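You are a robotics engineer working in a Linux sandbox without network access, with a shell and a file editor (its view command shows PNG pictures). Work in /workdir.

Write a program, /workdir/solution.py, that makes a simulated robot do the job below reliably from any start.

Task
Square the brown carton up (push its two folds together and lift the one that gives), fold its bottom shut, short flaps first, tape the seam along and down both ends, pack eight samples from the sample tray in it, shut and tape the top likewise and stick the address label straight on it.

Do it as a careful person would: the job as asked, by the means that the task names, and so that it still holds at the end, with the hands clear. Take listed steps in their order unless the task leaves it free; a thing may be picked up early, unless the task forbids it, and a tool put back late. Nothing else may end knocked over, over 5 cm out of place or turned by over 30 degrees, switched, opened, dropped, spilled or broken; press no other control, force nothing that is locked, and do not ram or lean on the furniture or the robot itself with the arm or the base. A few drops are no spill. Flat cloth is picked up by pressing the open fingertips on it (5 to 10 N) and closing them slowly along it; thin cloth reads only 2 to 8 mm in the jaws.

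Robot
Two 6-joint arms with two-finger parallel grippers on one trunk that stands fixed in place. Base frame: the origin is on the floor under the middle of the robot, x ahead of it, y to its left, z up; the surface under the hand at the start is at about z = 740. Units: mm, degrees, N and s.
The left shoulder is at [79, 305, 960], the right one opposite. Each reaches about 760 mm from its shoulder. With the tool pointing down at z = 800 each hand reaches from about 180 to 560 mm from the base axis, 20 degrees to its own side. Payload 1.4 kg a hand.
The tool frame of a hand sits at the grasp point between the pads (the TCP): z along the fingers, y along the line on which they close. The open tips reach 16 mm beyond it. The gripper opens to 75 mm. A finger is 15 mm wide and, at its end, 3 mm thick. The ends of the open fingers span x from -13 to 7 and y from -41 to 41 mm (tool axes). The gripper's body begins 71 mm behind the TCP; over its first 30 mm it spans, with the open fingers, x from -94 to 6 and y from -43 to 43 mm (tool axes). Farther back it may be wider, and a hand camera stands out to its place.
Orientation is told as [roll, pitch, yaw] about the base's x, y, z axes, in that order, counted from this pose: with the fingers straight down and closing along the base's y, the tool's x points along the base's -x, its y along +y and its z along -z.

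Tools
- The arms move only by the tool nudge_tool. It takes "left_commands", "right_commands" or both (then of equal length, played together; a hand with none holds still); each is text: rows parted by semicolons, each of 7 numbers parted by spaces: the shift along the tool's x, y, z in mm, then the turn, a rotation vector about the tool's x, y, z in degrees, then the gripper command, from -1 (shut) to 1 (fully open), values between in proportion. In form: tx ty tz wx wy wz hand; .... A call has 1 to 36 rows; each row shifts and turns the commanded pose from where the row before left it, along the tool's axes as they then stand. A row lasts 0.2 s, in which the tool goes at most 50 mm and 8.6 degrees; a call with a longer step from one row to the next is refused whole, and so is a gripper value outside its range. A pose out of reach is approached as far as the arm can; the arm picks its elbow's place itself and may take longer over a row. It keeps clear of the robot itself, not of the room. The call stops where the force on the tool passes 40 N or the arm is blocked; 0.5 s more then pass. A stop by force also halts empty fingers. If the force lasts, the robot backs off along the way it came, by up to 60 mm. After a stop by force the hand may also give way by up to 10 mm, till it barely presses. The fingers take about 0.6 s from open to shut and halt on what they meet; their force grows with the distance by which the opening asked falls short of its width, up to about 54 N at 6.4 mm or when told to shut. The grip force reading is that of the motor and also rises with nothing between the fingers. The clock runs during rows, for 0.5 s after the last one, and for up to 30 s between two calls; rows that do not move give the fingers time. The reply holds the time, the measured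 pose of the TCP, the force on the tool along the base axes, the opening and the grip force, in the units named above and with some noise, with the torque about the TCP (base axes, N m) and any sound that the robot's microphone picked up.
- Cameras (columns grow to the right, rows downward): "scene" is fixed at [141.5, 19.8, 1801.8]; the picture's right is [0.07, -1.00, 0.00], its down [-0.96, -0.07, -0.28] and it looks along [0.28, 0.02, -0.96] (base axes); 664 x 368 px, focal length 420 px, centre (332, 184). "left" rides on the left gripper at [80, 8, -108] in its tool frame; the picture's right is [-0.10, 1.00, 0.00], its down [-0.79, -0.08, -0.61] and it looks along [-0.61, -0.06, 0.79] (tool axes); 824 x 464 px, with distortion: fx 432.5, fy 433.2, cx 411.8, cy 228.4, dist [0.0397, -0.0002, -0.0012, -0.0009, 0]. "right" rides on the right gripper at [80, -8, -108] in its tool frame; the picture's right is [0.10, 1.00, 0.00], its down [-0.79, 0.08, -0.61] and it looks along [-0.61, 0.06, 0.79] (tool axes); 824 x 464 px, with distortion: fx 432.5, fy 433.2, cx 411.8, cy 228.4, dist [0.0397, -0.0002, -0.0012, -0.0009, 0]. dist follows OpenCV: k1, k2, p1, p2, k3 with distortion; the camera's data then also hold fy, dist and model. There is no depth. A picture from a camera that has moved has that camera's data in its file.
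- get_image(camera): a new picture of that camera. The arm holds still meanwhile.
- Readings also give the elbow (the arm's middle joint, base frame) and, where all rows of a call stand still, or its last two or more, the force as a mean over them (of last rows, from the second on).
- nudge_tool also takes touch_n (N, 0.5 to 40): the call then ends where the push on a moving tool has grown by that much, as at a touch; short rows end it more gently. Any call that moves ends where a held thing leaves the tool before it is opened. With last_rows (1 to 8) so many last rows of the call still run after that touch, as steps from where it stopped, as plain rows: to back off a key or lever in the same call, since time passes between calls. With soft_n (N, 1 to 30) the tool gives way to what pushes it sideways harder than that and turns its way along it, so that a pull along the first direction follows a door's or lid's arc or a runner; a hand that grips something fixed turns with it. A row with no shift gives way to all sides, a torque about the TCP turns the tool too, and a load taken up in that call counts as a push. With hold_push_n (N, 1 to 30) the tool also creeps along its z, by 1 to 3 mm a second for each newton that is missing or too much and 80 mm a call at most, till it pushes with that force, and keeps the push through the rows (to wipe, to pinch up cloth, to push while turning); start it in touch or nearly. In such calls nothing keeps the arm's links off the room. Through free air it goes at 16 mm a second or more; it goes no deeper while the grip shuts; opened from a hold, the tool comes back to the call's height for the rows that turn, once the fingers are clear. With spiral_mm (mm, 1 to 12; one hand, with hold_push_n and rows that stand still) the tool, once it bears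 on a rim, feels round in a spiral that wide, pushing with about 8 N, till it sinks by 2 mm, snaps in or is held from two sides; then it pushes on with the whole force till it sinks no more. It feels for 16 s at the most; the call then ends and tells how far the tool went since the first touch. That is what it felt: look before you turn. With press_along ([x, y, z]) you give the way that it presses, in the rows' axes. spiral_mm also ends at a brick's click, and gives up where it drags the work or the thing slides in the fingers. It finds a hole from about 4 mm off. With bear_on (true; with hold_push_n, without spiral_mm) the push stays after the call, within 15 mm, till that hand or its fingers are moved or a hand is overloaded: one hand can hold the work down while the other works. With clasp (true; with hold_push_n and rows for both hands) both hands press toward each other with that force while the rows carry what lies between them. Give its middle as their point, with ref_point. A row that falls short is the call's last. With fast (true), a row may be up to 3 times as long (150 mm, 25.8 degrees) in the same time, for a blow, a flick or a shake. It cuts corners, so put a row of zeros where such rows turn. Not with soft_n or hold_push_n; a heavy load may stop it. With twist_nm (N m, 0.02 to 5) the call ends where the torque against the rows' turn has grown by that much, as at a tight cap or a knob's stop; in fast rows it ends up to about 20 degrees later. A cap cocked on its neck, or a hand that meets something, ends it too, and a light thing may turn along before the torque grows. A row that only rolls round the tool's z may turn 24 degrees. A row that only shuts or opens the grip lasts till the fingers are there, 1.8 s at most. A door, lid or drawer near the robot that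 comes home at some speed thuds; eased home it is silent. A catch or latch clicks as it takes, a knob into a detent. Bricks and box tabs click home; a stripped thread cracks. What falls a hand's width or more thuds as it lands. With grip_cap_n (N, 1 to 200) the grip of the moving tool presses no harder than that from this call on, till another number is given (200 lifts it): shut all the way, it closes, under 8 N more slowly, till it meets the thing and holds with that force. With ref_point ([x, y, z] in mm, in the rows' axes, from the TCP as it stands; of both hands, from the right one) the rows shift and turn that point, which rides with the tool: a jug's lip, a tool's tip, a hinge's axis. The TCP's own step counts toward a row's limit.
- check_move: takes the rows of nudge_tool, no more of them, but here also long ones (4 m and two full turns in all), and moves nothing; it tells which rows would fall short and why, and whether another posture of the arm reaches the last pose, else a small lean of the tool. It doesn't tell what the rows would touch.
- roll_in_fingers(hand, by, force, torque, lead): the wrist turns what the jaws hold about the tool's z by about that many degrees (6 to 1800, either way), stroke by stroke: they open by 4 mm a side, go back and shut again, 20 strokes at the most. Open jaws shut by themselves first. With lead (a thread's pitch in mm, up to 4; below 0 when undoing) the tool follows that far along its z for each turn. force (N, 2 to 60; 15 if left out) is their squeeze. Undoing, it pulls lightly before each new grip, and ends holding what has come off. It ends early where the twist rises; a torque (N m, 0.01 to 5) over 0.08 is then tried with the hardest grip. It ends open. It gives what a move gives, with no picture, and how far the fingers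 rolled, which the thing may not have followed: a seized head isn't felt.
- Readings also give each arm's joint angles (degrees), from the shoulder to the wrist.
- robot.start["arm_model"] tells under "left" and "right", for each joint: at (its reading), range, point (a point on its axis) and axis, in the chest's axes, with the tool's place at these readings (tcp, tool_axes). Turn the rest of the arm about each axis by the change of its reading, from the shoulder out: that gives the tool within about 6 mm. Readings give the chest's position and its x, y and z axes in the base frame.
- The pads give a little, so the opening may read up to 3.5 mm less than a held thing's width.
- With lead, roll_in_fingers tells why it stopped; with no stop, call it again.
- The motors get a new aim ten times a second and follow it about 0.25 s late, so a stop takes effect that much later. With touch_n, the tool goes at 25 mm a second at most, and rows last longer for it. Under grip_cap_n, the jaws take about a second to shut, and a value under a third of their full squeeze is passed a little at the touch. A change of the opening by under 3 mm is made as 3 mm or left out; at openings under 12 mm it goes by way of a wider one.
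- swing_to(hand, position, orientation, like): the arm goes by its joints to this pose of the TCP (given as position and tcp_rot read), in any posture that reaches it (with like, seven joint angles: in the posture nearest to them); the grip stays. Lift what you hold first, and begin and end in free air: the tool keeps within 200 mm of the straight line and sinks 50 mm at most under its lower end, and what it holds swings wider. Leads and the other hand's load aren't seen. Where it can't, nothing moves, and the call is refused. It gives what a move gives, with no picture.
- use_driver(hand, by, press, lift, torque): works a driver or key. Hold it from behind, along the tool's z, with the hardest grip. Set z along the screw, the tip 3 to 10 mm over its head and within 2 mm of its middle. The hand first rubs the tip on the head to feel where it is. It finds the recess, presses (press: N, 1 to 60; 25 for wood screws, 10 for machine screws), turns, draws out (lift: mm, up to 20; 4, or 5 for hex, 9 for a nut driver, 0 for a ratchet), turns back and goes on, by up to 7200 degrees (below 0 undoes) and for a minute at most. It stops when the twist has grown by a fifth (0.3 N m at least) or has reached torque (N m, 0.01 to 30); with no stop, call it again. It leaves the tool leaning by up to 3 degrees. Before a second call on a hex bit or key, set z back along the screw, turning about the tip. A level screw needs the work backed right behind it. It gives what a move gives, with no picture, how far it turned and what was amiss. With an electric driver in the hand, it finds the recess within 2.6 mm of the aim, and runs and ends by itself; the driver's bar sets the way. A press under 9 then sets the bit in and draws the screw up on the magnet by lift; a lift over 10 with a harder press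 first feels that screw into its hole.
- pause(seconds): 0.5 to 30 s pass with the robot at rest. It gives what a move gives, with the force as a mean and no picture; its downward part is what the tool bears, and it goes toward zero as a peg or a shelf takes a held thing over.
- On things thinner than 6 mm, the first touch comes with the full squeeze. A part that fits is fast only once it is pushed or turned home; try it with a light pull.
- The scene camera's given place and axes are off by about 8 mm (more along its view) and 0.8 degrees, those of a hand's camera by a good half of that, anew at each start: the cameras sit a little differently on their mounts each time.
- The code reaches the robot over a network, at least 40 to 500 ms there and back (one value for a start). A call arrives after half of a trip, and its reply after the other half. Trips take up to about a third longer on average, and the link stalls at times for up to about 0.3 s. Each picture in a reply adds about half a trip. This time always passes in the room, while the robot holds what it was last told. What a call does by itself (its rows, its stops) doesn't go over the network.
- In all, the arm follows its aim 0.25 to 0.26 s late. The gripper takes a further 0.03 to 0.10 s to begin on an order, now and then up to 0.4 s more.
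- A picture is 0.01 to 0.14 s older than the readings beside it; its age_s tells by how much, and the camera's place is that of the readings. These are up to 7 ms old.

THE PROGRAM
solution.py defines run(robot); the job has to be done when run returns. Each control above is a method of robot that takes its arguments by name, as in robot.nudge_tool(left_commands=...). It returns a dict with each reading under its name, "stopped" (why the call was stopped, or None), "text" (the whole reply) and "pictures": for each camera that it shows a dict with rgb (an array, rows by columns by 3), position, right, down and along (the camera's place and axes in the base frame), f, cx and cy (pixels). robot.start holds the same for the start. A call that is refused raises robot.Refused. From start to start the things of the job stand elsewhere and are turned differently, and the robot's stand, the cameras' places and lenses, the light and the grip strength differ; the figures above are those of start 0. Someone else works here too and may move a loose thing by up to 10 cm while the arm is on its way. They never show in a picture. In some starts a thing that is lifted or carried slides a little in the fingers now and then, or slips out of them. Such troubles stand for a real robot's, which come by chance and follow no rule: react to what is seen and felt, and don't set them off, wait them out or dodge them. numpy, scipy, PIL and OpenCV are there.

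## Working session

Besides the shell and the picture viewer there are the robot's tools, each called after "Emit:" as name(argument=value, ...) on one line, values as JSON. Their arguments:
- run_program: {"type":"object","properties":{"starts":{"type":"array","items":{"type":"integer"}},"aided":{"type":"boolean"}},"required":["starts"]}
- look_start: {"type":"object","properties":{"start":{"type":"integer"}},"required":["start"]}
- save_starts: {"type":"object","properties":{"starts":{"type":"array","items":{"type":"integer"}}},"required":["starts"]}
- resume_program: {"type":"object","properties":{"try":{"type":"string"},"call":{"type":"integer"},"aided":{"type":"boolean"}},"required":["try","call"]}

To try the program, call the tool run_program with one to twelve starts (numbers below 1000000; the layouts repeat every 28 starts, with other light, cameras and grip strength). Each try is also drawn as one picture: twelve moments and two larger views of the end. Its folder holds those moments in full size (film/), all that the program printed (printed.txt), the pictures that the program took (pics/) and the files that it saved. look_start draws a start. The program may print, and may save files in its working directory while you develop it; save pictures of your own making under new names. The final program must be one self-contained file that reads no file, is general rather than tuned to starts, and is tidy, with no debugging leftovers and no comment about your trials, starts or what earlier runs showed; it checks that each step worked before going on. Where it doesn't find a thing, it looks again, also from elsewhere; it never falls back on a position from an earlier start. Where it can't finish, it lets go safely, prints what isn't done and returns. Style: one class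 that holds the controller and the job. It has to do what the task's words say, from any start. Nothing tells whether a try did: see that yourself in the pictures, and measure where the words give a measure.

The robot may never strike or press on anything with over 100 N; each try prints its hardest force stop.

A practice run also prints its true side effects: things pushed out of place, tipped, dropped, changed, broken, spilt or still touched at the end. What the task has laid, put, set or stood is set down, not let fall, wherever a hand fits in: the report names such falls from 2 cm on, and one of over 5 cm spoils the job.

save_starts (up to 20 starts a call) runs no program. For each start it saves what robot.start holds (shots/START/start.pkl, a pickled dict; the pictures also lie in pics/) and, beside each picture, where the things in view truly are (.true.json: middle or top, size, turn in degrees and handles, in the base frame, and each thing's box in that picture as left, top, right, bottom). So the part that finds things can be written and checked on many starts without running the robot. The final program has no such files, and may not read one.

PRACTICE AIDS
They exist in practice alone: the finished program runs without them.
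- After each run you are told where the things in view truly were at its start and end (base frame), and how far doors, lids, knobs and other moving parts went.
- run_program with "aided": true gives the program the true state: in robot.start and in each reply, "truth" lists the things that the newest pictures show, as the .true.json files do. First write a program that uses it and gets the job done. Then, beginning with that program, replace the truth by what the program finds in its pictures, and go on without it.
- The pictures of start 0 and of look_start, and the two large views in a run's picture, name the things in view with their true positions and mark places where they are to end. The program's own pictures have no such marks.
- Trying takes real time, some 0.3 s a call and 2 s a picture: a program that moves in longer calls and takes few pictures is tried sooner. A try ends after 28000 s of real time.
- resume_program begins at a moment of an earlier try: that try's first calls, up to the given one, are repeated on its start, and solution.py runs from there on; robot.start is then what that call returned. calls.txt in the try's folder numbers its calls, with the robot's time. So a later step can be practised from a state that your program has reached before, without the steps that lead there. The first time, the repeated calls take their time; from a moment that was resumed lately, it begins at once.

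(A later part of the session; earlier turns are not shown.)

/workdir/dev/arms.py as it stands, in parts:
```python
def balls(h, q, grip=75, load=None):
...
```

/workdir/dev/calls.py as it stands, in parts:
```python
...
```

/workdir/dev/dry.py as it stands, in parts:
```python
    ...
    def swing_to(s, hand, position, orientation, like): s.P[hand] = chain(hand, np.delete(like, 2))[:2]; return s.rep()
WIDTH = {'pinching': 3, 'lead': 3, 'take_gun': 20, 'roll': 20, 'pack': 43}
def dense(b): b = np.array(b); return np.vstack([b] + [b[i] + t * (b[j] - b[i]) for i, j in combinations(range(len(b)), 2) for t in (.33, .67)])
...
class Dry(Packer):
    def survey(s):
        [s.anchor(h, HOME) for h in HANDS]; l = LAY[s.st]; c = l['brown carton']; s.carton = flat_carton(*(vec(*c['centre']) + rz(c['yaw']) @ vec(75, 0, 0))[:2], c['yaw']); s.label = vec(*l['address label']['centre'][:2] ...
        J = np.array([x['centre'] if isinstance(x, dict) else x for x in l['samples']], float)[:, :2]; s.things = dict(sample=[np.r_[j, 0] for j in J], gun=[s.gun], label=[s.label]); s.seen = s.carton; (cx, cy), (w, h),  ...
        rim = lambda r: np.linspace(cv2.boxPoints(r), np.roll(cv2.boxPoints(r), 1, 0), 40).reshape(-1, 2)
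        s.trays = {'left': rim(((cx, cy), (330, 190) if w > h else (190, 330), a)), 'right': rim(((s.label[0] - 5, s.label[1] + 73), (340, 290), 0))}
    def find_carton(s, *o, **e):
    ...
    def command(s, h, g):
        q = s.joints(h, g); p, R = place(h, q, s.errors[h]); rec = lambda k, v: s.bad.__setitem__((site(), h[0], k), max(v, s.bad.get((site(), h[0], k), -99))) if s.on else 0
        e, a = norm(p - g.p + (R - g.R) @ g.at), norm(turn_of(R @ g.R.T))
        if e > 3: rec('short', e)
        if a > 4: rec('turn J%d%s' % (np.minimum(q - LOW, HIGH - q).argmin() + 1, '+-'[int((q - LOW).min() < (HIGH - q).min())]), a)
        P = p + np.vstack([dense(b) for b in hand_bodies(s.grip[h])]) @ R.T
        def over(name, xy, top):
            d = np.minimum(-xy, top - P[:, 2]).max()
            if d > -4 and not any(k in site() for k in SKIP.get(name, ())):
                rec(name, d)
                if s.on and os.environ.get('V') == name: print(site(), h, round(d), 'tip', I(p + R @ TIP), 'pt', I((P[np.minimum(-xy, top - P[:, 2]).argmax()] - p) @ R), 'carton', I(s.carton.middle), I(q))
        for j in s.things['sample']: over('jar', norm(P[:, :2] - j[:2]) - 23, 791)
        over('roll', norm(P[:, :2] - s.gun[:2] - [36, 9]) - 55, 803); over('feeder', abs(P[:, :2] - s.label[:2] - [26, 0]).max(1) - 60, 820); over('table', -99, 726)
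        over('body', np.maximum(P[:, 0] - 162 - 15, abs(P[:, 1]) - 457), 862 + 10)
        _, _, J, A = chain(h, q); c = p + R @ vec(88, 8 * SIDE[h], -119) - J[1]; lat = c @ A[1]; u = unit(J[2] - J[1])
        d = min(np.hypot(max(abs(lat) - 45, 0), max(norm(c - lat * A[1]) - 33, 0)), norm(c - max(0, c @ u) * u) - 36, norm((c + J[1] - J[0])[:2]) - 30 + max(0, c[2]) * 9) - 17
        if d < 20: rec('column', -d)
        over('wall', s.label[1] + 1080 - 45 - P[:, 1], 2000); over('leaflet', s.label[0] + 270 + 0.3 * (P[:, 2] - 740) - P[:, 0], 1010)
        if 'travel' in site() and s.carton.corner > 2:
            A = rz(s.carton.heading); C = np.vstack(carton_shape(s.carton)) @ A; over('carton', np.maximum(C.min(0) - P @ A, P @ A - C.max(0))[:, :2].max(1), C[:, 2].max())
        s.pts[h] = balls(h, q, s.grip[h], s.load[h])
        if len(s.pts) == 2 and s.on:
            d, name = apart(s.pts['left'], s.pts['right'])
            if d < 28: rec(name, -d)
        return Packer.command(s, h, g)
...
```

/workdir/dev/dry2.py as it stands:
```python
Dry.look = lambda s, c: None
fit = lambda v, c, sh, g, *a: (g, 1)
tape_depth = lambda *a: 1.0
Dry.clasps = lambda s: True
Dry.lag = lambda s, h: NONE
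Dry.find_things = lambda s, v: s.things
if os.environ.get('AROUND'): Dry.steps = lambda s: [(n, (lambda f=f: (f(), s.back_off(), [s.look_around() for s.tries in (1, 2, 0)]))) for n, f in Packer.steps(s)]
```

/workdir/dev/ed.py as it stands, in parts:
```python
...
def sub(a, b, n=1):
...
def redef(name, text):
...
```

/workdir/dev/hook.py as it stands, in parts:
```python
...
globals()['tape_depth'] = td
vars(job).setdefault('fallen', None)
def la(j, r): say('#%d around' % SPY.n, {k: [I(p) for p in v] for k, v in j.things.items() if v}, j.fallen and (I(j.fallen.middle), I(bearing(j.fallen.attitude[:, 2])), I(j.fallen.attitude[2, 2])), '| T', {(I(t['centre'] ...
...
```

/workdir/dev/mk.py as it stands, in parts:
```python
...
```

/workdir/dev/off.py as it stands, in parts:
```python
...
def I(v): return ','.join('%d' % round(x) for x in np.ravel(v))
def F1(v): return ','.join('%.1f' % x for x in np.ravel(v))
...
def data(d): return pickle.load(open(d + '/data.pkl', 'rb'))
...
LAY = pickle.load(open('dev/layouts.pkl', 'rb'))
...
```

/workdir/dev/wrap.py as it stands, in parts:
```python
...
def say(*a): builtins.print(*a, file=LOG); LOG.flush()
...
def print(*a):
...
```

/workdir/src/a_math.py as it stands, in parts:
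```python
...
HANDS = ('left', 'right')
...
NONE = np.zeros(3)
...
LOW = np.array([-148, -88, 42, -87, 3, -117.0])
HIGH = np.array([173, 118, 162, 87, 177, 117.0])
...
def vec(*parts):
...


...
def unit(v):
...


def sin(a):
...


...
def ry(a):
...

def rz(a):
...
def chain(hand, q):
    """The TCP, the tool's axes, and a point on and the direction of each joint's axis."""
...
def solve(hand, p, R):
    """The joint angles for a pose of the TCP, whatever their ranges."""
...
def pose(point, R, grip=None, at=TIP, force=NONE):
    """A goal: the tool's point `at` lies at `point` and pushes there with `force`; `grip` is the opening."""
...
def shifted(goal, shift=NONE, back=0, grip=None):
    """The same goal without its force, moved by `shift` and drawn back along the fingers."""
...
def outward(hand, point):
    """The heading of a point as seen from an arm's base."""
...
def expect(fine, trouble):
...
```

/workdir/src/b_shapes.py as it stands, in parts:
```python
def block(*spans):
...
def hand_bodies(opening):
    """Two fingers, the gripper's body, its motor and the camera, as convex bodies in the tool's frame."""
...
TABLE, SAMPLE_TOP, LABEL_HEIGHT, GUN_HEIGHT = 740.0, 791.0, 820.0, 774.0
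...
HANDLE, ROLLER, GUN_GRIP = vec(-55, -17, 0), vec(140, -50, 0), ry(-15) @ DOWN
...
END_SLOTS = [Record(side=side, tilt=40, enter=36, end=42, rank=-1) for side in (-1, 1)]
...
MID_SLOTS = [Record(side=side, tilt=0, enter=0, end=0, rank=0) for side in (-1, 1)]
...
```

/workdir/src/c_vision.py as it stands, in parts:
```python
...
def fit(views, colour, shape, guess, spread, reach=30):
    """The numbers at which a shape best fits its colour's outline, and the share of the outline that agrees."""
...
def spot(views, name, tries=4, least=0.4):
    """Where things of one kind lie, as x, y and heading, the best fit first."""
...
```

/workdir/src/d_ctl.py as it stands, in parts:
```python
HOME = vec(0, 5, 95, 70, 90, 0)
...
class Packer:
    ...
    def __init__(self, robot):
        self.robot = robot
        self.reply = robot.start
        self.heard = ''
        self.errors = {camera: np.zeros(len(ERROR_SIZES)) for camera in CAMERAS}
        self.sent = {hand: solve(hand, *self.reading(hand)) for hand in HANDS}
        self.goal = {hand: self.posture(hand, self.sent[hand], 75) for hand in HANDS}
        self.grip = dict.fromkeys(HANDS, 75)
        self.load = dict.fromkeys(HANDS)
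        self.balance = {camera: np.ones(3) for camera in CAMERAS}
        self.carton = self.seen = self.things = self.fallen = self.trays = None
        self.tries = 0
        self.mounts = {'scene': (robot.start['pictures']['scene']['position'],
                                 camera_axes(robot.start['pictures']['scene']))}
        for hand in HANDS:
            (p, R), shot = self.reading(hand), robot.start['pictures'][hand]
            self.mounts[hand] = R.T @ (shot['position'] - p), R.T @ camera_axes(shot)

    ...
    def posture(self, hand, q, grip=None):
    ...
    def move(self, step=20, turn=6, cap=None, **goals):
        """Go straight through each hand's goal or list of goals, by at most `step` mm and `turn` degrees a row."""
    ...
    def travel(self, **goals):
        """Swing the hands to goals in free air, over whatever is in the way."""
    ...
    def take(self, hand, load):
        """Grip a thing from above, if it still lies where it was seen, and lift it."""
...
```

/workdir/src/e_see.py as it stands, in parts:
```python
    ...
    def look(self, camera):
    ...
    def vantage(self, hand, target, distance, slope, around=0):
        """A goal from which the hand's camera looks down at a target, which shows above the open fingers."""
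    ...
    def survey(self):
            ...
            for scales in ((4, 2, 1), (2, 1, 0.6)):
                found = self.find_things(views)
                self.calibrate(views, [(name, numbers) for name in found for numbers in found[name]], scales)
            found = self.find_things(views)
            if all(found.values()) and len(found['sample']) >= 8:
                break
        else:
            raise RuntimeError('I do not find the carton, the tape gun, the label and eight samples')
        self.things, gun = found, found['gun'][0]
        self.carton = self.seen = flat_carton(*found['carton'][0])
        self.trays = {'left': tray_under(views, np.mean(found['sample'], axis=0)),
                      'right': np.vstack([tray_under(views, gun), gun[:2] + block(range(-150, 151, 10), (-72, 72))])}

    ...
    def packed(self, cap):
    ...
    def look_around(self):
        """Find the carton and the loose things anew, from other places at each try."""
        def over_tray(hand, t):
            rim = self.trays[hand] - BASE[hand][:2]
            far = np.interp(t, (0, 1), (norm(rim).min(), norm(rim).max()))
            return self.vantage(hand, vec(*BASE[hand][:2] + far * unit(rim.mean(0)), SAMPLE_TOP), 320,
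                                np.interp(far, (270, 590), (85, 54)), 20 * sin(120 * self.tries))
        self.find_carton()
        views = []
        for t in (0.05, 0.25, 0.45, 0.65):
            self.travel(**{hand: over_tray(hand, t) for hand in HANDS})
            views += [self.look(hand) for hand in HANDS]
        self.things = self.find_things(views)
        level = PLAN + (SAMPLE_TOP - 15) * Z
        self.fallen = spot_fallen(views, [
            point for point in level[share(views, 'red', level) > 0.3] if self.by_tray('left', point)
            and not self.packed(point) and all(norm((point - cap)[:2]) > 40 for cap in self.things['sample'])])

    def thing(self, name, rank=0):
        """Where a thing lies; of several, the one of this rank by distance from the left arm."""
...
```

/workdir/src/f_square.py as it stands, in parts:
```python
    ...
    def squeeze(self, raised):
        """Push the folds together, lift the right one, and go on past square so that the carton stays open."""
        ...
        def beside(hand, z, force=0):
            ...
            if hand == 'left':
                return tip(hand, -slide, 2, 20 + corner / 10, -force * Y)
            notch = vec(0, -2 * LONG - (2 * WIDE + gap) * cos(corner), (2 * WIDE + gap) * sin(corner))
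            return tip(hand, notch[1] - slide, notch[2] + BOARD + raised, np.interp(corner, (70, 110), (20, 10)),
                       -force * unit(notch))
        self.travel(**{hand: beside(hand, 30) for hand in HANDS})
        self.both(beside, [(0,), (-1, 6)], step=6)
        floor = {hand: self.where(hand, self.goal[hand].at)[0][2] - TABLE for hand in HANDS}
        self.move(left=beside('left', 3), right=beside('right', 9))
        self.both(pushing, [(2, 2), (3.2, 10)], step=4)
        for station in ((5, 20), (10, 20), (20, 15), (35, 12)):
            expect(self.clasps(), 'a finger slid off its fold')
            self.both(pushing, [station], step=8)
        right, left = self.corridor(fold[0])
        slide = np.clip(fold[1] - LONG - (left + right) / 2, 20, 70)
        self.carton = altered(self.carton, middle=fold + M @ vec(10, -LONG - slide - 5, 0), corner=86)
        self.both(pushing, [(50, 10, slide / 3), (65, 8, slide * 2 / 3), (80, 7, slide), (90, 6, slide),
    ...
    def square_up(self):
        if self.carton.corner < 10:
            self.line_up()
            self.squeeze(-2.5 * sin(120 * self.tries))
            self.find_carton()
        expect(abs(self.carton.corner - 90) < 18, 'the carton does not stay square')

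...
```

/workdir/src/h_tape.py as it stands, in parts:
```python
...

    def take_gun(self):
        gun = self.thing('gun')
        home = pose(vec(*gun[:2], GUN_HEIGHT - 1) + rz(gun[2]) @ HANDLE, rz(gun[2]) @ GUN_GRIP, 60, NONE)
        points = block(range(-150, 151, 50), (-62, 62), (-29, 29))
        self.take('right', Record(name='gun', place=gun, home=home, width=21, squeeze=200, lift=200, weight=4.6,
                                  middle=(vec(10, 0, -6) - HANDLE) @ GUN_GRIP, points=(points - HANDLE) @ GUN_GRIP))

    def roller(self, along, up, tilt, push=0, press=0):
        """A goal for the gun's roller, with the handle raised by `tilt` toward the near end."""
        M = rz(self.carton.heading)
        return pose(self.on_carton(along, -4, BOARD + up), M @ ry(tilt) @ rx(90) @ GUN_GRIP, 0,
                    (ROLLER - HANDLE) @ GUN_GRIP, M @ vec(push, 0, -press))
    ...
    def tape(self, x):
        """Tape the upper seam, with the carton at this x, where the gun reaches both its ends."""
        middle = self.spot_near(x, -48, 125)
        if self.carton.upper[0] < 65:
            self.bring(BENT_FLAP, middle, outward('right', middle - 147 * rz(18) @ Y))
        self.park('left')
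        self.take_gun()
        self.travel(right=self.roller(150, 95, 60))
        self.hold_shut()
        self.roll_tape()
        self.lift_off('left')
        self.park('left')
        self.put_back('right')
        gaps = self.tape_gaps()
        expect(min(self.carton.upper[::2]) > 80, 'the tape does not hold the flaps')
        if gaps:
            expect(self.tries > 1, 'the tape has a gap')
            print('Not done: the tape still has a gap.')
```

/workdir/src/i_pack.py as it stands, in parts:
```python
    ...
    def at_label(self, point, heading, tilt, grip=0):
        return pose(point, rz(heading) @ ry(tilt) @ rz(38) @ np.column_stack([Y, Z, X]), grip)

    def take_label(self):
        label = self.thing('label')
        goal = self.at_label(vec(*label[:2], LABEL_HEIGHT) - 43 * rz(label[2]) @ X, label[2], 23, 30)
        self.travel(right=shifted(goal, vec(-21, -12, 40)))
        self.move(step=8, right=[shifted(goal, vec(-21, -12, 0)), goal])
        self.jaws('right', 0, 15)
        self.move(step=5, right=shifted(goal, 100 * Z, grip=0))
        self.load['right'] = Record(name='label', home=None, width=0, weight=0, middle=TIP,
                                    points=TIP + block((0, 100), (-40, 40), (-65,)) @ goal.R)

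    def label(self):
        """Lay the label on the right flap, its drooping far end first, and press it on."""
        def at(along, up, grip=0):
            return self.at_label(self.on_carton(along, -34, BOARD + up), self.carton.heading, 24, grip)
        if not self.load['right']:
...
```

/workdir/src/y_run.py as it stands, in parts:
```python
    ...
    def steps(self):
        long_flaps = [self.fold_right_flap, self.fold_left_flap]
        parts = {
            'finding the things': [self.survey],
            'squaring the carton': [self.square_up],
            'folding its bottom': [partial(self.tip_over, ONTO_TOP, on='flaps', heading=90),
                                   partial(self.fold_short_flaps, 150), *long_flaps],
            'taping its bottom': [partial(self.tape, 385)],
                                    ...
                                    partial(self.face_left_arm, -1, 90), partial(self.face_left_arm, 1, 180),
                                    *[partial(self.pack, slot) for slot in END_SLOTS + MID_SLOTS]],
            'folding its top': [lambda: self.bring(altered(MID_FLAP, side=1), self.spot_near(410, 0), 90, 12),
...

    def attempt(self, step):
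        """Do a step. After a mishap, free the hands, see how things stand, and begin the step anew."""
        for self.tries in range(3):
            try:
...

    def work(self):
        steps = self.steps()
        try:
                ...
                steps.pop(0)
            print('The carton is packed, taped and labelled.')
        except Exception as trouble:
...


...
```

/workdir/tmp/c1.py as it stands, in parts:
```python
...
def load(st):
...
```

View /workdir/tmp/a.png

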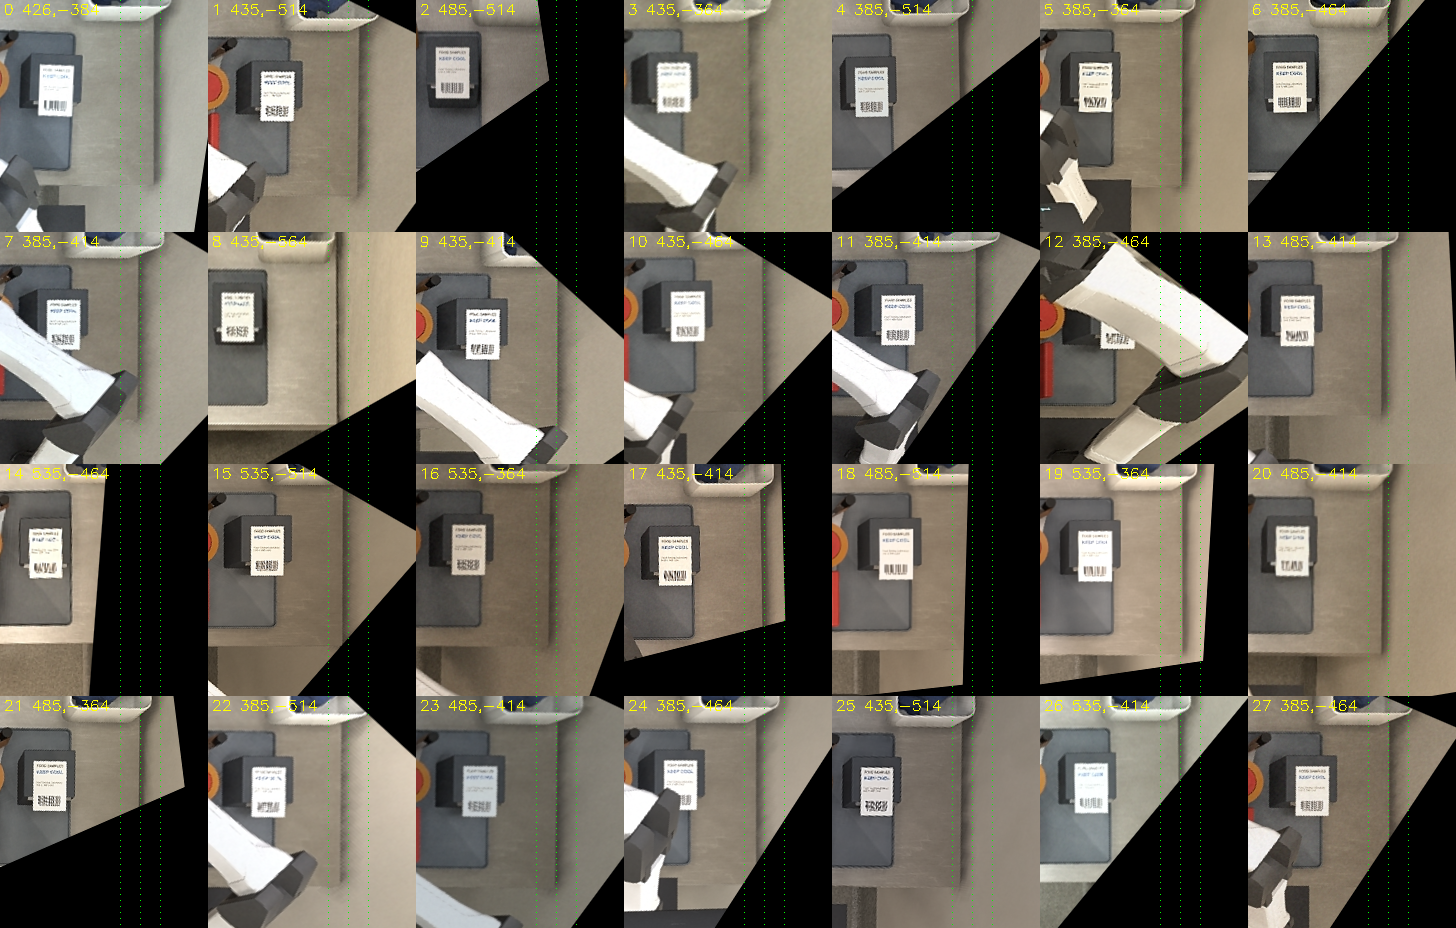

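```bash
cd /workdir && cat dev/arms.py; cat > tmp/s.py <<'E'
exec(open('/workdir/dev/off.py').read())
Ls = sorted({tuple(l['address label']['centre'][:2]) for l in (LAY[s] for s in range(28))})
def m(g):
    q = solve('right', g.p, g.R); P = g.p + np.vstack(hand_bodies(30)) @ g.R.T; _, _, J, A = chain('right', q)
    P = np.vstack([P, J[4] + 30 * unit(block((-1, 0, 1), (-1, 0, 1), (-1, 0, 1)))])
    wall = min(P[:, 1].min(), J[3][1] - 35, (J[4] - 50 * A[4])[1] - 38)
    return q, np.hypot(np.maximum(P[:, 0] - 150, 0), np.hypot(np.maximum(-P[:, 1] - 445, 0), np.maximum(P[:, 2] - 850, 0))).min(), wall
for tilt, turn, off in [(23, 38, vec(-21, -12, 0))] + [(t, h, vec(-22, 0, 0)) for t in (23, 30, 35) for h in (15, 22, 28, 33)]:
    Q, T, W = [], [], []
    for L in Ls:
        for o in (off + 40 * Z, off, NONE, 100 * Z):
            q, t, w = m(pose(vec(*L, 820) - 43 * X + o, ry(tilt) @ rz(turn) @ np.column_stack([Y, Z, X]), 30)); Q.append(q); T.append(t); W.append(w - L[1])
    print(tilt, turn, 'q', I(np.min(Q, 0)), I(np.max(Q, 0)), 'trunk %.0f wall %.0f' % (min(T), min(W)))
for tilt in (24, 30):
  for turn in (15, 22, 28, 33, 38):
    Q, T = [], []
    for y in (-130, -48, 10):
        C = vec(415, y, 798); hd = outward('right', C - 147 * rz(18) @ Y)
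        for al, up, dy in ((-26, 95, 0), (-43, 8, 0), (-103, 17, 0), (-110, 50, -120)):
            q, t, w = m(pose(C + rz(hd) @ vec(al, -34, 60 + up) + dy * Y, rz(hd) @ ry(tilt) @ rz(turn) @ np.column_stack([Y, Z, X]))); Q.append(q); T.append(t)
    print('lay', tilt, turn, I(np.min(Q, 0)), I(np.max(Q, 0)), 'trunk %.0f' % min(T))
print(LOW, HIGH)
E
python tmp/s.py
```

```text
def balls(h, q, grip=75, load=None):
    "spheres (x,y,z,r) and names for an arm"
    p, R, P, A = chain(h, q); out = SIDE[h] * A[4]; o = []
    def cap(n, a, b, r): o.extend((n, np.r_[a + t * (b - a), r]) for t in np.linspace(0, 1, int(norm(b - a) / 15) + 2))
    F = rz(-SIDE[h] * q[0]) @ ry(q[1] + q[2] - 90)
    cap('upper', P[1], P[2], 36); cap('fore', P[2] + 60 * F[:, 2] + 30 * F[:, 0], P[3], 33); [cap('elbow', P[2] + w * A[2], P[2] + w * A[2] + 55 * F[:, 2] + 40 * F[:, 0], 40) for w in (-22, 22)]
    cap('J4', P[3] - 15 * A[3], P[3] + 15 * A[3], 33); cap('link', P[3], P[4] + 65 * out, 28); cap('J5', P[4] + 50 * out, P[4] + 75 * out, 32); cap('J6', P[4] - 10 * R[:, 2], P[4] + 50 * R[:, 2], 30)
    c = p + R @ vec(88, 8 * SIDE[h], -119); cap('cam', c, c, 22)
    for b in hand_bodies(grip)[:3]:
        for i, j in combinations(range(len(b)), 2):
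            if np.sum(abs(b[i] - b[j]) > 1e-6) <= 1 or i < 4: o.extend(('hand', np.r_[p + R @ (b[i] + t * (b[j] - b[i])), 0]) for t in (0, .33, .67, 1))
    if load and load.weight > 4:
        G = lambda *v: p + R @ ((vec(*v) - HANDLE) @ GUN_GRIP)
        cap('handle', G(-140, -17, 0), G(-26, -17, 0), 17); cap('gun', G(60, -25, 0), G(125, -35, 0), 32)
        for a in range(0, 360, 45): c = G(36 + 30 * cos(a), 9 + 30 * sin(a), 0); cap('roll', c, c, 29)
    return [n for n, _ in o], np.array([v for _, v in o])
def apart(L, Rr):
    from scipy.spatial.distance import cdist
    D = cdist(L[1][:, :3], Rr[1][:, :3]) - L[1][:, 3:] - Rr[1][:, 3]; i, j = np.unravel_index(D.argmin(), D.shape); return D[i, j], L[0][i] + '-' + Rr[0][j]
23 38 q -68,16,46,-26,18,-32 -33,79,134,98,25,59 trunk 16 wall -241
23 15 q -70,-10,106,-64,22,15 -29,47,166,22,49,76 trunk 15 wall -174
23 22 q -70,-3,93,-53,21,0 -31,51,158,43,41,72 trunk 15 wall -193
23 28 q -69,4,79,-44,20,-13 -32,58,150,61,34,68 trunk 15 wall -207
23 33 q -68,10,65,-35,19,-23 -33,66,142,80,29,64 trunk 15 wall -216
30 15 q -69,-12,101,-46,29,17 -28,45,164,30,52,73 trunk 33 wall -174
30 22 q -68,-4,88,-36,28,5 -30,50,156,47,43,69 trunk 35 wall -193
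30 28 q -68,3,76,-27,26,-5 -31,57,148,64,37,65 trunk 35 wall -207
30 33 q -67,9,64,-19,25,-13 -32,64,141,79,32,60 trunk 35 wall -216
35 15 q -68,-12,97,-34,34,18 -27,44,161,36,54,71 trunk 46 wall -174
35 22 q -67,-4,85,-25,32,8 -29,49,154,52,46,67 trunk 49 wall -193
35 28 q -67,3,73,-17,30,-1 -31,56,146,67,39,62 trunk 49 wall -207
35 33 q -66,9,62,-9,29,-8 -32,63,140,80,35,58 trunk 49 wall -216
lay 24 15 -42,-27,147,-79,36,60 30,22,188,-13,84,94 trunk 55
lay 24 22 -44,-17,145,-83,28,51 24,24,186,-8,69,91 trunk 58
lay 24 28 -44,-12,143,-82,24,41 21,27,183,0,60,89 trunk 62
lay 24 33 -44,-8,141,-78,21,31 19,29,180,10,53,88 trunk 65
lay 24 38 -44,-3,138,-74,19,19 17,31,177,22,46,86 trunk 66
lay 30 15 -39,-30,142,-56,40,58 29,16,183,0,83,95 trunk 65
lay 30 22 -42,-19,141,-57,33,49 24,19,182,4,69,91 trunk 67
lay 30 28 -43,-14,139,-58,28,40 21,22,180,11,60,89 trunk 69
lay 30 33 -43,-10,136,-57,25,31 19,25,177,18,53,87 trunk 71
lay 30 38 -43,-5,134,-55,23,22 17,27,174,28,47,86 trunk 75
[-148.  -88.   42.  -87.    3. -117.] [173. 118. 162.  87. 177. 117.]
```

```bash
cd /workdir && cat > tmp/s.py <<'E'
exec(open('/workdir/dev/off.py').read())
for tilt, turn in ((24, 38), (24, 30), (27, 30)):
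    for y in (-90, -48, -10):
        C = vec(415, y, 798); hd = outward('right', C - 147 * rz(18) @ Y); o = []
        for al, up, dy in ((-26, 95, 0), (-43, 8, 0), (-103, 17, 0), (-110, 50, -120), (-60, 15, -70)):
            g = pose(C + rz(hd) @ vec(al, -34, 60 + up) + dy * Y, rz(hd) @ ry(tilt) @ rz(turn) @ np.column_stack([Y, Z, X])); o.append(I(solve('right', g.p, g.R)))
        print(tilt, turn, y, '%.0f' % hd, *o, sep='  ')
E
python tmp/s.py; grep -h -A12 "== 25" runs/085_start{29,30,32,44,53}/log.txt | grep label | cut -c1-100; python dev/calls.py 085_start29 400 600 | grep -e label -e press -e lift_off | tail -20 | cut -c1-110
```

```text
24  38  -90  10  2,1,152,-36,45,85  1,26,159,-68,44,85  -1,19,173,-73,42,83  -36,4,150,15,19,26  -17,18,159,-46,29,68
24  38  -48  16  9,6,147,-36,46,86  8,28,154,-65,45,86  6,20,168,-70,43,84  -27,4,151,6,20,35  -9,21,156,-48,31,71
24  38  -10  21  14,10,141,-35,46,86  14,30,148,-61,46,86  12,22,162,-67,44,85  -19,5,152,-3,21,43  -2,23,152,-49,33,73
24  30  -90  10  6,-5,156,-35,56,88  5,23,164,-72,56,88  4,15,178,-77,54,87  -36,-6,160,-2,24,43  -15,15,165,-55,38,74
24  30  -48  16  12,0,151,-36,57,88  12,24,159,-68,56,88  11,16,172,-73,55,87  -27,-5,161,-10,25,50  -6,17,162,-56,40,76
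24  30  -10  21  17,5,145,-36,57,88  17,26,153,-64,57,88  16,18,167,-70,56,88  -19,-3,160,-18,27,56  1,19,158,-56,42,78
27  30  -90  10  6,-6,153,-29,56,88  5,19,163,-64,56,88  4,8,176,-66,54,87  -35,-7,158,4,26,42  -14,11,164,-47,39,73
27  30  -48  16  12,-1,148,-30,57,88  12,21,157,-61,57,88  11,11,171,-64,56,87  -26,-6,159,-4,27,49  -6,14,161,-48,41,75
27  30  -10  21  17,4,143,-29,57,88  17,24,152,-57,57,88  16,14,166,-61,56,88  -18,-4,158,-11,29,55  1,16,157,-48,43,77
== 25 label #465 t1221
   label 2,-32,65 yaw 0.0 0 [854.0, 870.0]
   label 1,-33,59 yaw 0.0 0 [854.0, 857.0]
   label 1,-33,58 yaw 0.0 0 [854.0, 855.0]
#486 label fit 436,-73,15 -1.0,-0.3,0.6 0.83
== 25 label #519 t1286
#540 label fit 422,-72,16 -0.5,1.2,-0.3 0.81
== 25 label #492 t1242
   label 4,-28,65 yaw 1.0 0 [854.0, 870.0]
   label 3,-29,58 yaw 1.0 0 [854.0, 855.0]
   label 3,-29,58 yaw 1.0 0 [854.0, 855.0]
#513 label fit 425,-74,16 0.5,1.8,0.6 0.82
== 25 label #455 t1190
   label 2,-34,66 yaw -1.0 1 [855.0, 872.0]
   label 1,-34,58 yaw -1.0 0 [854.0, 856.0]
   label 1,-34,58 yaw -1.0 0 [854.0, 856.0]
#476 label fit 426,-40,21 0.9,-1.8,-0.8 0.98
== 25 label #456 t1171
   label 6,-33,65 yaw 0.0 0 [854.0, 870.0]
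   label 4,-33,58 yaw 0.0 0 [854.0, 856.0]
   label 4,-33,58 yaw 0.0 0 [854.0, 855.0]
#477 label fit 425,-73,16 4.0,-0.2,-0.0 0.98
445 press:1073 L 458,8,894 e3,2,4 F-3,1,1 w0 ft:90 rt:90 bt:90 lt:90 fb:90 rb:90 bb:90 lw:90 
446 press:1074 L 453,15,857 e-1,5,-1 F-2,0,14 w0 ft:90 rt:90 bt:90 lt:90 fb:90 rb:90 bb:90 lw:90 
452 lift_off:639 L 456,12,889 e3,1,1 F-1,1,0 w0 ft:90 rt:90 bt:90 lt:90 fb:90 rb:90 bb:90 lw:90 
466 take_label:1188 R 366,-535,858 e0,-5,-2 F-1,1,0 w30 rt:90 ft:90 bt:90 lt:90 lw:90 
467 take_label:1189 R 386,-522,814 e-1,-4,-6 F0,-3,-2 w30 rt:90 ft:90 bt:90 lt:90 lw:90 
468 take_label:1190 R 389,-522,830 e3,-4,10 F-4,-2,8 w0 rt:90 ft:90 bt:90 lt:90 lw:90 
469 take_label:1191 R 387,-522,915 e1,-4,-5 F-2,0,-1 w0 rt:90 ft:90 bt:90 lt:90 lw:90 
470 label:1201 R 408,-84,948 e-3,-3,-5 F-2,-1,1 w0 bt:90 rt:90 lt:90 ft:90 lw:90 
471 label:1202 R 396,-89,866 e1,-4,0 F1,2,2 w0 lt:90 bt:90 ft:90 lw:90 rt:90 
472 press:1073 L 476,-56,894 e3,2,3 F-3,2,-1 w0 lt:90 bt:90 rt:90 ft:90 lw:90 
473 press:1074 L 472,-50,858 e0,5,0 F-2,2,12 w0 rt:90 bt:90 lt:90 ft:90 lw:90 
474 label:1205 R 337,-103,871 e0,-3,-4 F1,0,-2 w11 rt:90 bt:90 lt:90 ft:90 lw:90 
475 label:1206 R 331,-227,902 e1,-5,-6 F1,1,-1 w11 rt:90 bt:90 ft:90 lt:90 lw:90 
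476 lift_off:639 L 474,-54,887 e2,1,-1 F0,0,-1 w0 rt:90 bt:90 ft:90 lt:90 lw:90 
477 press:1073 L 439,-76,893 e3,1,2 F3,-2,0 w0 bt:90 ft:90 rt:90 lt:90 lw:90 
478 press:1074 L 434,-68,858 e-2,5,0 F0,1,8 w0 bt:90 ft:90 lt:90 rt:90 lw:90 
479 lift_off:639 L 440,-72,889 e4,1,1 F-2,2,0 w0 bt:90 ft:90 rt:90 lt:90 lw:90 
480 press:1073 L 398,-89,892 e1,0,1 F2,-2,1 w0 bt:90 lt:90 ft:90 rt:90 lw:90 
481 press:1074 L 396,-81,858 e0,4,0 F-1,1,6 w0 bt:90 lt:90 ft:90 lw:90 rt:90 
482 lift_off:639 L 397,-84,888 e2,1,0 F-1,0,0 w0 bt:90 lt:90 ft:90 rt:90 lw:90 
```

```bash
cd /workdir && cat > tmp/e.py <<'E'
exec(open('/workdir/dev/ed.py').read())
sub("@ rz(38) @", "@ rz(30) @")
sub("label[2], 23, 30)", "label[2], 30, 30)")
sub("""        self.travel(right=shifted(goal, vec(-21, -12, 40)))
        self.move(step=8, right=[shifted(goal, vec(-21, -12, 0)), goal])""", """        self.travel(right=shifted(goal, vec(0, 40, 50)))
        self.move(step=8, right=[shifted(goal, vec(-22, 0, 40)), shifted(goal, -22 * X), goal])""")
sub("self.carton.heading, 24, grip)", "self.carton.heading, 27, grip)")
sub("""        s.pts[h] = balls(h, q, s.grip[h], s.load[h])
""", """        s.pts[h] = balls(h, q, s.grip[h], s.load[h]); B = s.pts[h][1]
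        for nm, d in (('rwall', (s.label[1] - 225 - B[:, 1] + B[:, 3]).max()), ('lwall', (B[:, 1] + B[:, 3] - s.label[1] - 1055).max())):
            if d > 0: rec(nm, d)
""")
E
python tmp/e.py; for s in 29 30 32 33 34 37 44 53; do python dev/calls.py 085_start$s 55 130 | grep -e squeeze | head -6 | sed -n '2p;4,6p' | cut -c1-120; done
```

```text
72 squeeze:903 L 417,123,743 e0,0,4 F0,3,15 w0 R 404,-266,742 e0,-1,3 F-1,-1,14 w0 lw:2 
74 squeeze:906 L 416,113,744 e-1,-2,0 F0,10,0 w0 R 403,-254,752 e-2,2,-2 F-1,-8,-1 w0 lw:2 
75 squeeze:909 L 415,112,745 e-1,-3,0 F-1,18,0 w0 R 404,-254,757 e-1,1,-2 F-2,-18,1 w0 lw:5 
76 squeeze:909 L 415,111,745 e-1,-3,0 F1,17,0 w0 R 405,-253,767 e0,0,-5 F0,-18,0 w0 lw:8 
78 squeeze:903 L 442,181,743 e-1,0,4 F1,1,12 w0 R 444,-207,742 e1,0,3 F2,-1,11 w0 lw:2 
80 squeeze:906 L 442,142,757 e0,-30,13 F-2,0,0 w0 R 442,-169,767 e0,29,13 F3,-1,0 w0 lw:2 
112 squeeze:902 L 439,182,770 e-1,1,1 F0,0,2 w0 R 442,-213,770 e1,0,1 F-2,0,2 w0 lw:2 
113 squeeze:903 L 441,178,743 e-1,0,4 F2,2,13 w0 R 443,-210,742 e0,0,3 F3,-1,12 w0 lw:2 
72 squeeze:903 L 438,174,743 e-1,-1,4 F3,1,14 w0 R 427,-214,742 e1,-1,3 F-1,-1,13 w0 lw:2 
74 squeeze:906 L 437,164,746 e-2,-2,1 F4,9,0 w0 R 429,-203,753 e2,1,-1 F-1,-9,0 w0 lw:2 
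75 squeeze:909 L 436,163,745 e-2,-2,0 F4,18,-1 w0 R 429,-202,755 e2,2,-4 F-1,-18,-2 w0 lw:4 
76 squeeze:909 L 436,163,745 e-2,-3,0 F4,18,0 w0 R 430,-201,768 e3,1,-4 F1,-19,0 w0 lw:8 
73 squeeze:903 L 454,279,742 e-1,1,3 F-1,3,13 w0 R 439,-110,742 e1,0,3 F2,-2,14 w0 lw:2 
75 squeeze:906 L 455,266,746 e0,-3,1 F-1,8,0 w0 R 438,-97,754 e0,3,0 F2,-7,-2 w0 lw:2 
76 squeeze:909 L 455,266,745 e1,-4,0 F-1,18,-1 w0 R 438,-96,755 e0,3,-3 F-1,-18,-1 w0 lw:4 
77 squeeze:909 L 455,265,745 e0,-4,0 F5,19,2 w0 R 438,-95,768 e0,3,-3 F0,-18,-1 w0 lw:9 
72 squeeze:903 L 440,192,742 e0,0,3 F0,0,13 w0 R 430,-195,741 e0,0,2 F0,0,14 w0 lw:2 
74 squeeze:906 L 440,181,745 e0,-3,0 F-2,8,1 w0 R 432,-183,752 e1,2,-1 F0,-8,-2 w0 lw:2 
75 squeeze:909 L 440,180,744 e0,-4,0 F0,18,0 w0 R 431,-183,754 e1,3,-3 F0,-18,-1 w0 lw:4 
76 squeeze:909 L 441,180,744 e1,-4,-1 F-2,18,-1 w0 R 431,-181,767 e1,2,-3 F-2,-19,1 w0 lw:9 
72 squeeze:903 L 418,232,742 e0,0,3 F0,1,13 w0 R 401,-157,742 e-1,-1,3 F1,0,11 w0 lw:2 
74 squeeze:906 L 413,220,745 e-4,-2,1 F3,8,-1 w0 R 401,-145,753 e-1,2,-1 F2,-8,-1 w0 lw:2 
75 squeeze:909 L 413,220,745 e-5,-3,0 F1,18,-1 w0 R 403,-144,757 e1,2,-1 F-1,-17,-1 w0 lw:5 
76 squeeze:909 L 412,219,745 e-5,-3,0 F2,17,-1 w0 R 403,-143,770 e1,2,-2 F-1,-19,0 w0 lw:10 
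72 squeeze:903 L 443,286,742 e-1,1,3 F-2,0,10 w0 R 453,-104,743 e0,0,4 F0,-1,11 w0 lw:2 
74 squeeze:906 L 445,274,743 e0,-1,0 F1,10,-1 w0 R 453,-92,752 e-1,3,-2 F1,-9,-1 w0 lw:2 
75 squeeze:909 L 446,274,743 e2,-2,0 F-2,18,0 w0 R 454,-90,760 e1,4,1 F4,-16,0 w0 lw:6 
76 squeeze:909 L 445,273,742 e1,-2,-1 F2,18,0 w0 R 454,-89,770 e1,3,-2 F1,-19,0 w0 lw:10 
72 squeeze:903 L 407,133,742 e0,0,3 F0,0,11 w0 R 398,-256,742 e-1,-1,3 F2,-2,15 w0 lw:2 
74 squeeze:906 L 407,122,746 e0,-1,2 F1,10,1 w0 R 396,-245,753 e-2,2,-1 F-2,-8,0 w0 lw:2 
75 squeeze:909 L 408,121,747 e2,-2,3 F-3,20,-1 w0 R 399,-244,758 e0,2,0 F-2,-19,0 w0 lw:5 
76 squeeze:909 L 409,121,747 e2,-2,3 F0,18,0 w0 R 398,-243,769 e-1,1,-3 F0,-18,0 w0 lw:9 
```

```bash
cd /workdir && (time timeout 500 python dev/dry.py 1 25 5 > tmp/d1.txt) 2>&1 | grep real & (cd /workdir; timeout 500 python dev/dry.py 1 25 22 > tmp/d2.txt); wait; cat /workdir/tmp/d1.txt /workdir/tmp/d2.txt | grep -v -e turn -e short | cut -c1-120; grep -h "^25" /workdir/tmp/d?.txt
```

```text
real	1m34.501s
t 1127.2000000000003
1 square_up:960/squeeze:937 r roll 5:-4
2 tip_over:992 r roll 5:-1
2 tip_over:992 r feeder 5:-3
22 crease:1053/lead:1039 r body 5:5
22 crease:1055/lead:1039 r body 5:3
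24 bring:1048/lead:1039 r body 5:1
24 pinching:1027/let_go:664 r body 5:1
24 pinching:1027/let_go:665 r body 5:1
25 label:1270/take_label:1259 r body 5:-2
t 1110.0000000000011
1 square_up:960/squeeze:940 l jar 22:-3
1 square_up:960/squeeze:944 l jar 22:-2
1 square_up:960/squeeze:944 l table 22:-4
22 crease:1053/lead:1039 r body 22:5
22 crease:1055/lead:1039 r body 22:3
24 bring:1048/lead:1039 r body 22:2
24 pinching:1027/let_go:664 r body 22:2
24 pinching:1027/let_go:665 r body 22:1
24 roll_tape:1136/roll:1097 r column 22:-20
24 roll_tape:1140/roll:1097 r column 22:-15
24 roll_tape:1143/roll:1097 r column 22:-19
24 tape:1167/roll_tape:1146 r column 22:-11
25 label:1270/take_label:1259 r rwall 22:2
25 label:1270/take_label:1260 r rwall 22:2
25 label:1270/take_label:1261 r rwall 22:2
25 label:1271/travel:655 r rwall 22:1
25 label:1270/take_label:1259 r body 5:-2
25 label:1275 r turn J3+ 5:6
25 label:1276 r turn J3+ 5:6
25 label:1270/take_label:1259 r rwall 22:2
25 label:1270/take_label:1260 r rwall 22:2
25 label:1270/take_label:1261 r rwall 22:2
25 label:1271/travel:655 r rwall 22:1
25 label:1275 r turn J3+ 22:9
25 label:1276 r turn J3+ 22:9
```

```bash
cd /workdir && cat > tmp/s.py <<'E'
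exec(open('/workdir/dev/off.py').read())
for d in sorted(glob.glob('runs/08[3-5]*')):
    D = [c for c in data(d) if c['at'].startswith('squeeze')]
    if not D: continue
    first = D[0]['at']; o = []
    for i, c in enumerate(D):
        if c['at'] == first and D[i + 1]['at'] != first:
            print(d[5:], ' | '.join('%s' % F1([x['where'][h][0][2] - 740 for h in HANDS]) for x in D[i + 1:i + 7] if x['n'] < c['n'] + 8), 'F', I([D[i + 1]['r'][h + '_force'][2] for h in HANDS]))
E
python tmp/s.py
```

```text
083_start28 1.4,5.1 | 3.2,12.3 | 3.0,17.1 | 1.5,20.5 | 2.0,32.2 | 2.9,58.2 F 11,12
083_start31 0.8,2.1 | 2.1,9.0 | 4.3,12.3 | 2.6,18.8 | 3.0,30.2 | 2.6,55.5 F 10,15
083_start33 2.7,1.3 | 3.8,5.6 | 4.8,11.4 | 4.6,15.8 | 4.8,26.3 | 4.3,52.2 F 13,15
083_start35 2.4,1.6 | 5.3,8.0 | 6.5,12.2 | 5.1,17.4 | 5.0,27.6 | 4.3,52.8 F 11,15
083_start36 2.7,2.7 | 3.7,9.8 | 6.8,13.6 | 6.6,17.4 | 6.2,28.7 | 6.0,56.6 F 13,15
083_start38 2.6,1.2 | 4.4,5.9 | 5.4,11.6 | 4.8,14.9 | 5.1,29.0 | 5.0,53.5 F 12,13
083_start41 2.8,1.4 | 6.0,8.1 | 6.5,13.5 | 5.9,16.5 | 5.5,27.4 | 5.2,53.9 F 14,12
083_start44 1.4,1.8 | 2.7,7.8 | 4.4,12.3 | 4.1,17.5 | 3.9,28.3 | 3.8,54.2 F 11,12
083_start47 2.5,1.0 | 4.9,6.9 | 5.4,11.3 | 5.1,16.7 | 5.6,27.9 | 3.6,53.5 F 12,11
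083_start51 2.4,2.6 | 4.4,8.6 | 4.9,15.1 | 4.8,18.3 | 4.4,28.9 | 4.4,56.5 F 13,14
085_start29 2.5,1.9 | 2.6,7.7 | 4.2,11.6 | 4.7,16.8 | 4.6,26.6 | 2.8,53.7 F 15,14
085_start30 2.7,2.4 | 4.9,10.4 | 17.5,26.9 F 12,11
085_start30 2.5,2.4 | 3.9,9.5 | 5.2,12.0 | 4.4,15.8 | 4.4,26.8 | 4.2,53.2 F 13,12
085_start32 3.1,2.0 | 4.0,8.5 | 5.7,13.3 | 5.2,14.9 | 4.9,28.0 | 4.9,54.0 F 14,13
085_start33 2.5,1.6 | 3.5,8.1 | 5.7,13.7 | 4.6,15.1 | 4.6,28.2 | 5.0,55.7 F 13,14
085_start34 2.4,1.1 | 4.9,7.5 | 4.8,12.3 | 4.3,14.3 | 3.9,27.2 | 4.1,51.6 F 13,14
085_start37 2.4,1.9 | 3.7,9.5 | 4.9,13.1 | 4.7,17.0 | 4.7,29.7 | 4.5,55.8 F 13,11
085_start44 1.6,2.5 | 4.0,8.7 | 3.4,12.5 | 3.4,19.9 | 2.1,30.0 | 2.4,55.5 F 10,11
085_start53 2.4,2.4 | 3.9,8.4 | 6.1,13.3 | 7.0,18.5 | 7.1,29.2 | 5.6,55.5 F 11,15
```

```bash
cd /workdir && cat > tmp/e.py <<'E'
exec(open('/workdir/dev/ed.py').read())
sub("beside('right', 9)", "beside('right', 8.5 + raised)")
sub("self.squeeze(-2.5 * sin(120 * self.tries))", "self.squeeze(-0.8 - 2 * sin(120 * self.tries))")
sub("for self.tries in range(3):", "for self.tries in range(4):")
sub("self.carton = self.seen = self.things = self.fallen = self.trays = None", "self.carton = self.seen = self.things = self.fallen = self.trays = self.gun_place = None")
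sub("""        self.things, gun = found, found['gun'][0]
""", """        self.things = found
        self.gun_place = gun = found['gun'][0]
""")
redef('take_gun', '''
    def take_gun(self):
        """Take the gun where it lies now; it will go back to where it lay at first."""
        def at_handle(x, y, heading):
            return pose(vec(x, y, GUN_HEIGHT - 1) + rz(heading) @ HANDLE, rz(heading) @ GUN_GRIP, 60, NONE)
        gun, points = self.thing('gun'), block(range(-150, 151, 50), (-62, 62), (-29, 29))
        self.take('right', Record(
            name='gun', place=gun, home=at_handle(*gun), width=21, squeeze=200, lift=200, weight=4.6,
            middle=(vec(10, 0, -6) - HANDLE) @ GUN_GRIP, points=(points - HANDLE) @ GUN_GRIP))
        self.load['right'].home, self.things['gun'] = at_handle(*self.gun_place), [self.gun_place]
''')
sub('''        self.find_carton()

    # Labelling''', '''        self.find_carton()

    def count_samples(self):
        near_end = self.carton.middle - 65 * rz(outward('left', self.carton.middle)) @ X
        self.travel(right=self.posture('right', HOME), left=self.vantage('left', near_end, 310, 90))
        caps = [cap for cap in spot([self.look('left')], 'sample', 12, 0.3) if self.packed(cap)]
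        self.insist(len(caps) >= 8, 'fewer than eight samples stand in the carton')

    # Labelling''')
sub("""        if gaps:
            expect(self.tries > 1, 'the tape has a gap')
            print('Not done: the tape still has a gap.')
""", """        self.insist(not gaps, 'the tape has a gap')
""")
sub("for slot in END_SLOTS + MID_SLOTS]],", "for slot in END_SLOTS + MID_SLOTS], self.count_samples],")
sub('''    def work(self):''', '''    def insist(self, fine, flaw):
        """Begin the step anew for a flaw; tell of one that stays, and go on."""
        expect(fine or self.tries > 1, flaw)
        if not fine:
            self.flaws.append(flaw)

    def work(self):''')
sub("print('The carton is packed, taped and labelled.')", "print('The carton is packed, taped and labelled', *self.flaws, sep=', but ')")
sub("        self.tries = 0\n", "        self.tries, self.flaws = 0, []\n")
sub("s.seen = s.carton;", "s.seen = s.carton; s.gun_place = s.gun;")
sub("Dry.clasps = lambda s: True", "Dry.clasps = lambda s: True\nDry.insist = lambda s, *a: None\nspot = lambda *a: []")
sub("vars(job).setdefault('fallen', None)", """def sp(views, name, tries=4, least=0.4, old=spot):
    r = old(views, name, tries, least)
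    if tries == 12: say('   count', ['%.2f' % fit(views, 'red', cap_shape, p, vec(10, 10, 5), 8)[1] for p in r])
    return r
globals()['spot'] = sp""")
E
python tmp/e.py; cp dev/hook.py dev/hook0.py; python dev/dry.py 20 21 5 | cut -c1-100; python dev/mk.py 0 30; timeout 400 python dev/smoke.py 056_start22 2>&1 | tail -4 | cut -c1-250; cp -r src bak/src087
```

```text
t 782.2000000000006
!! Mishap: the carton does not show as it should look_around
!! Mishap: the carton does not show as it should look_around
!! FAIL #135 RuntimeError('a step failed time and again') [('attempt', 1327)] attempt
```

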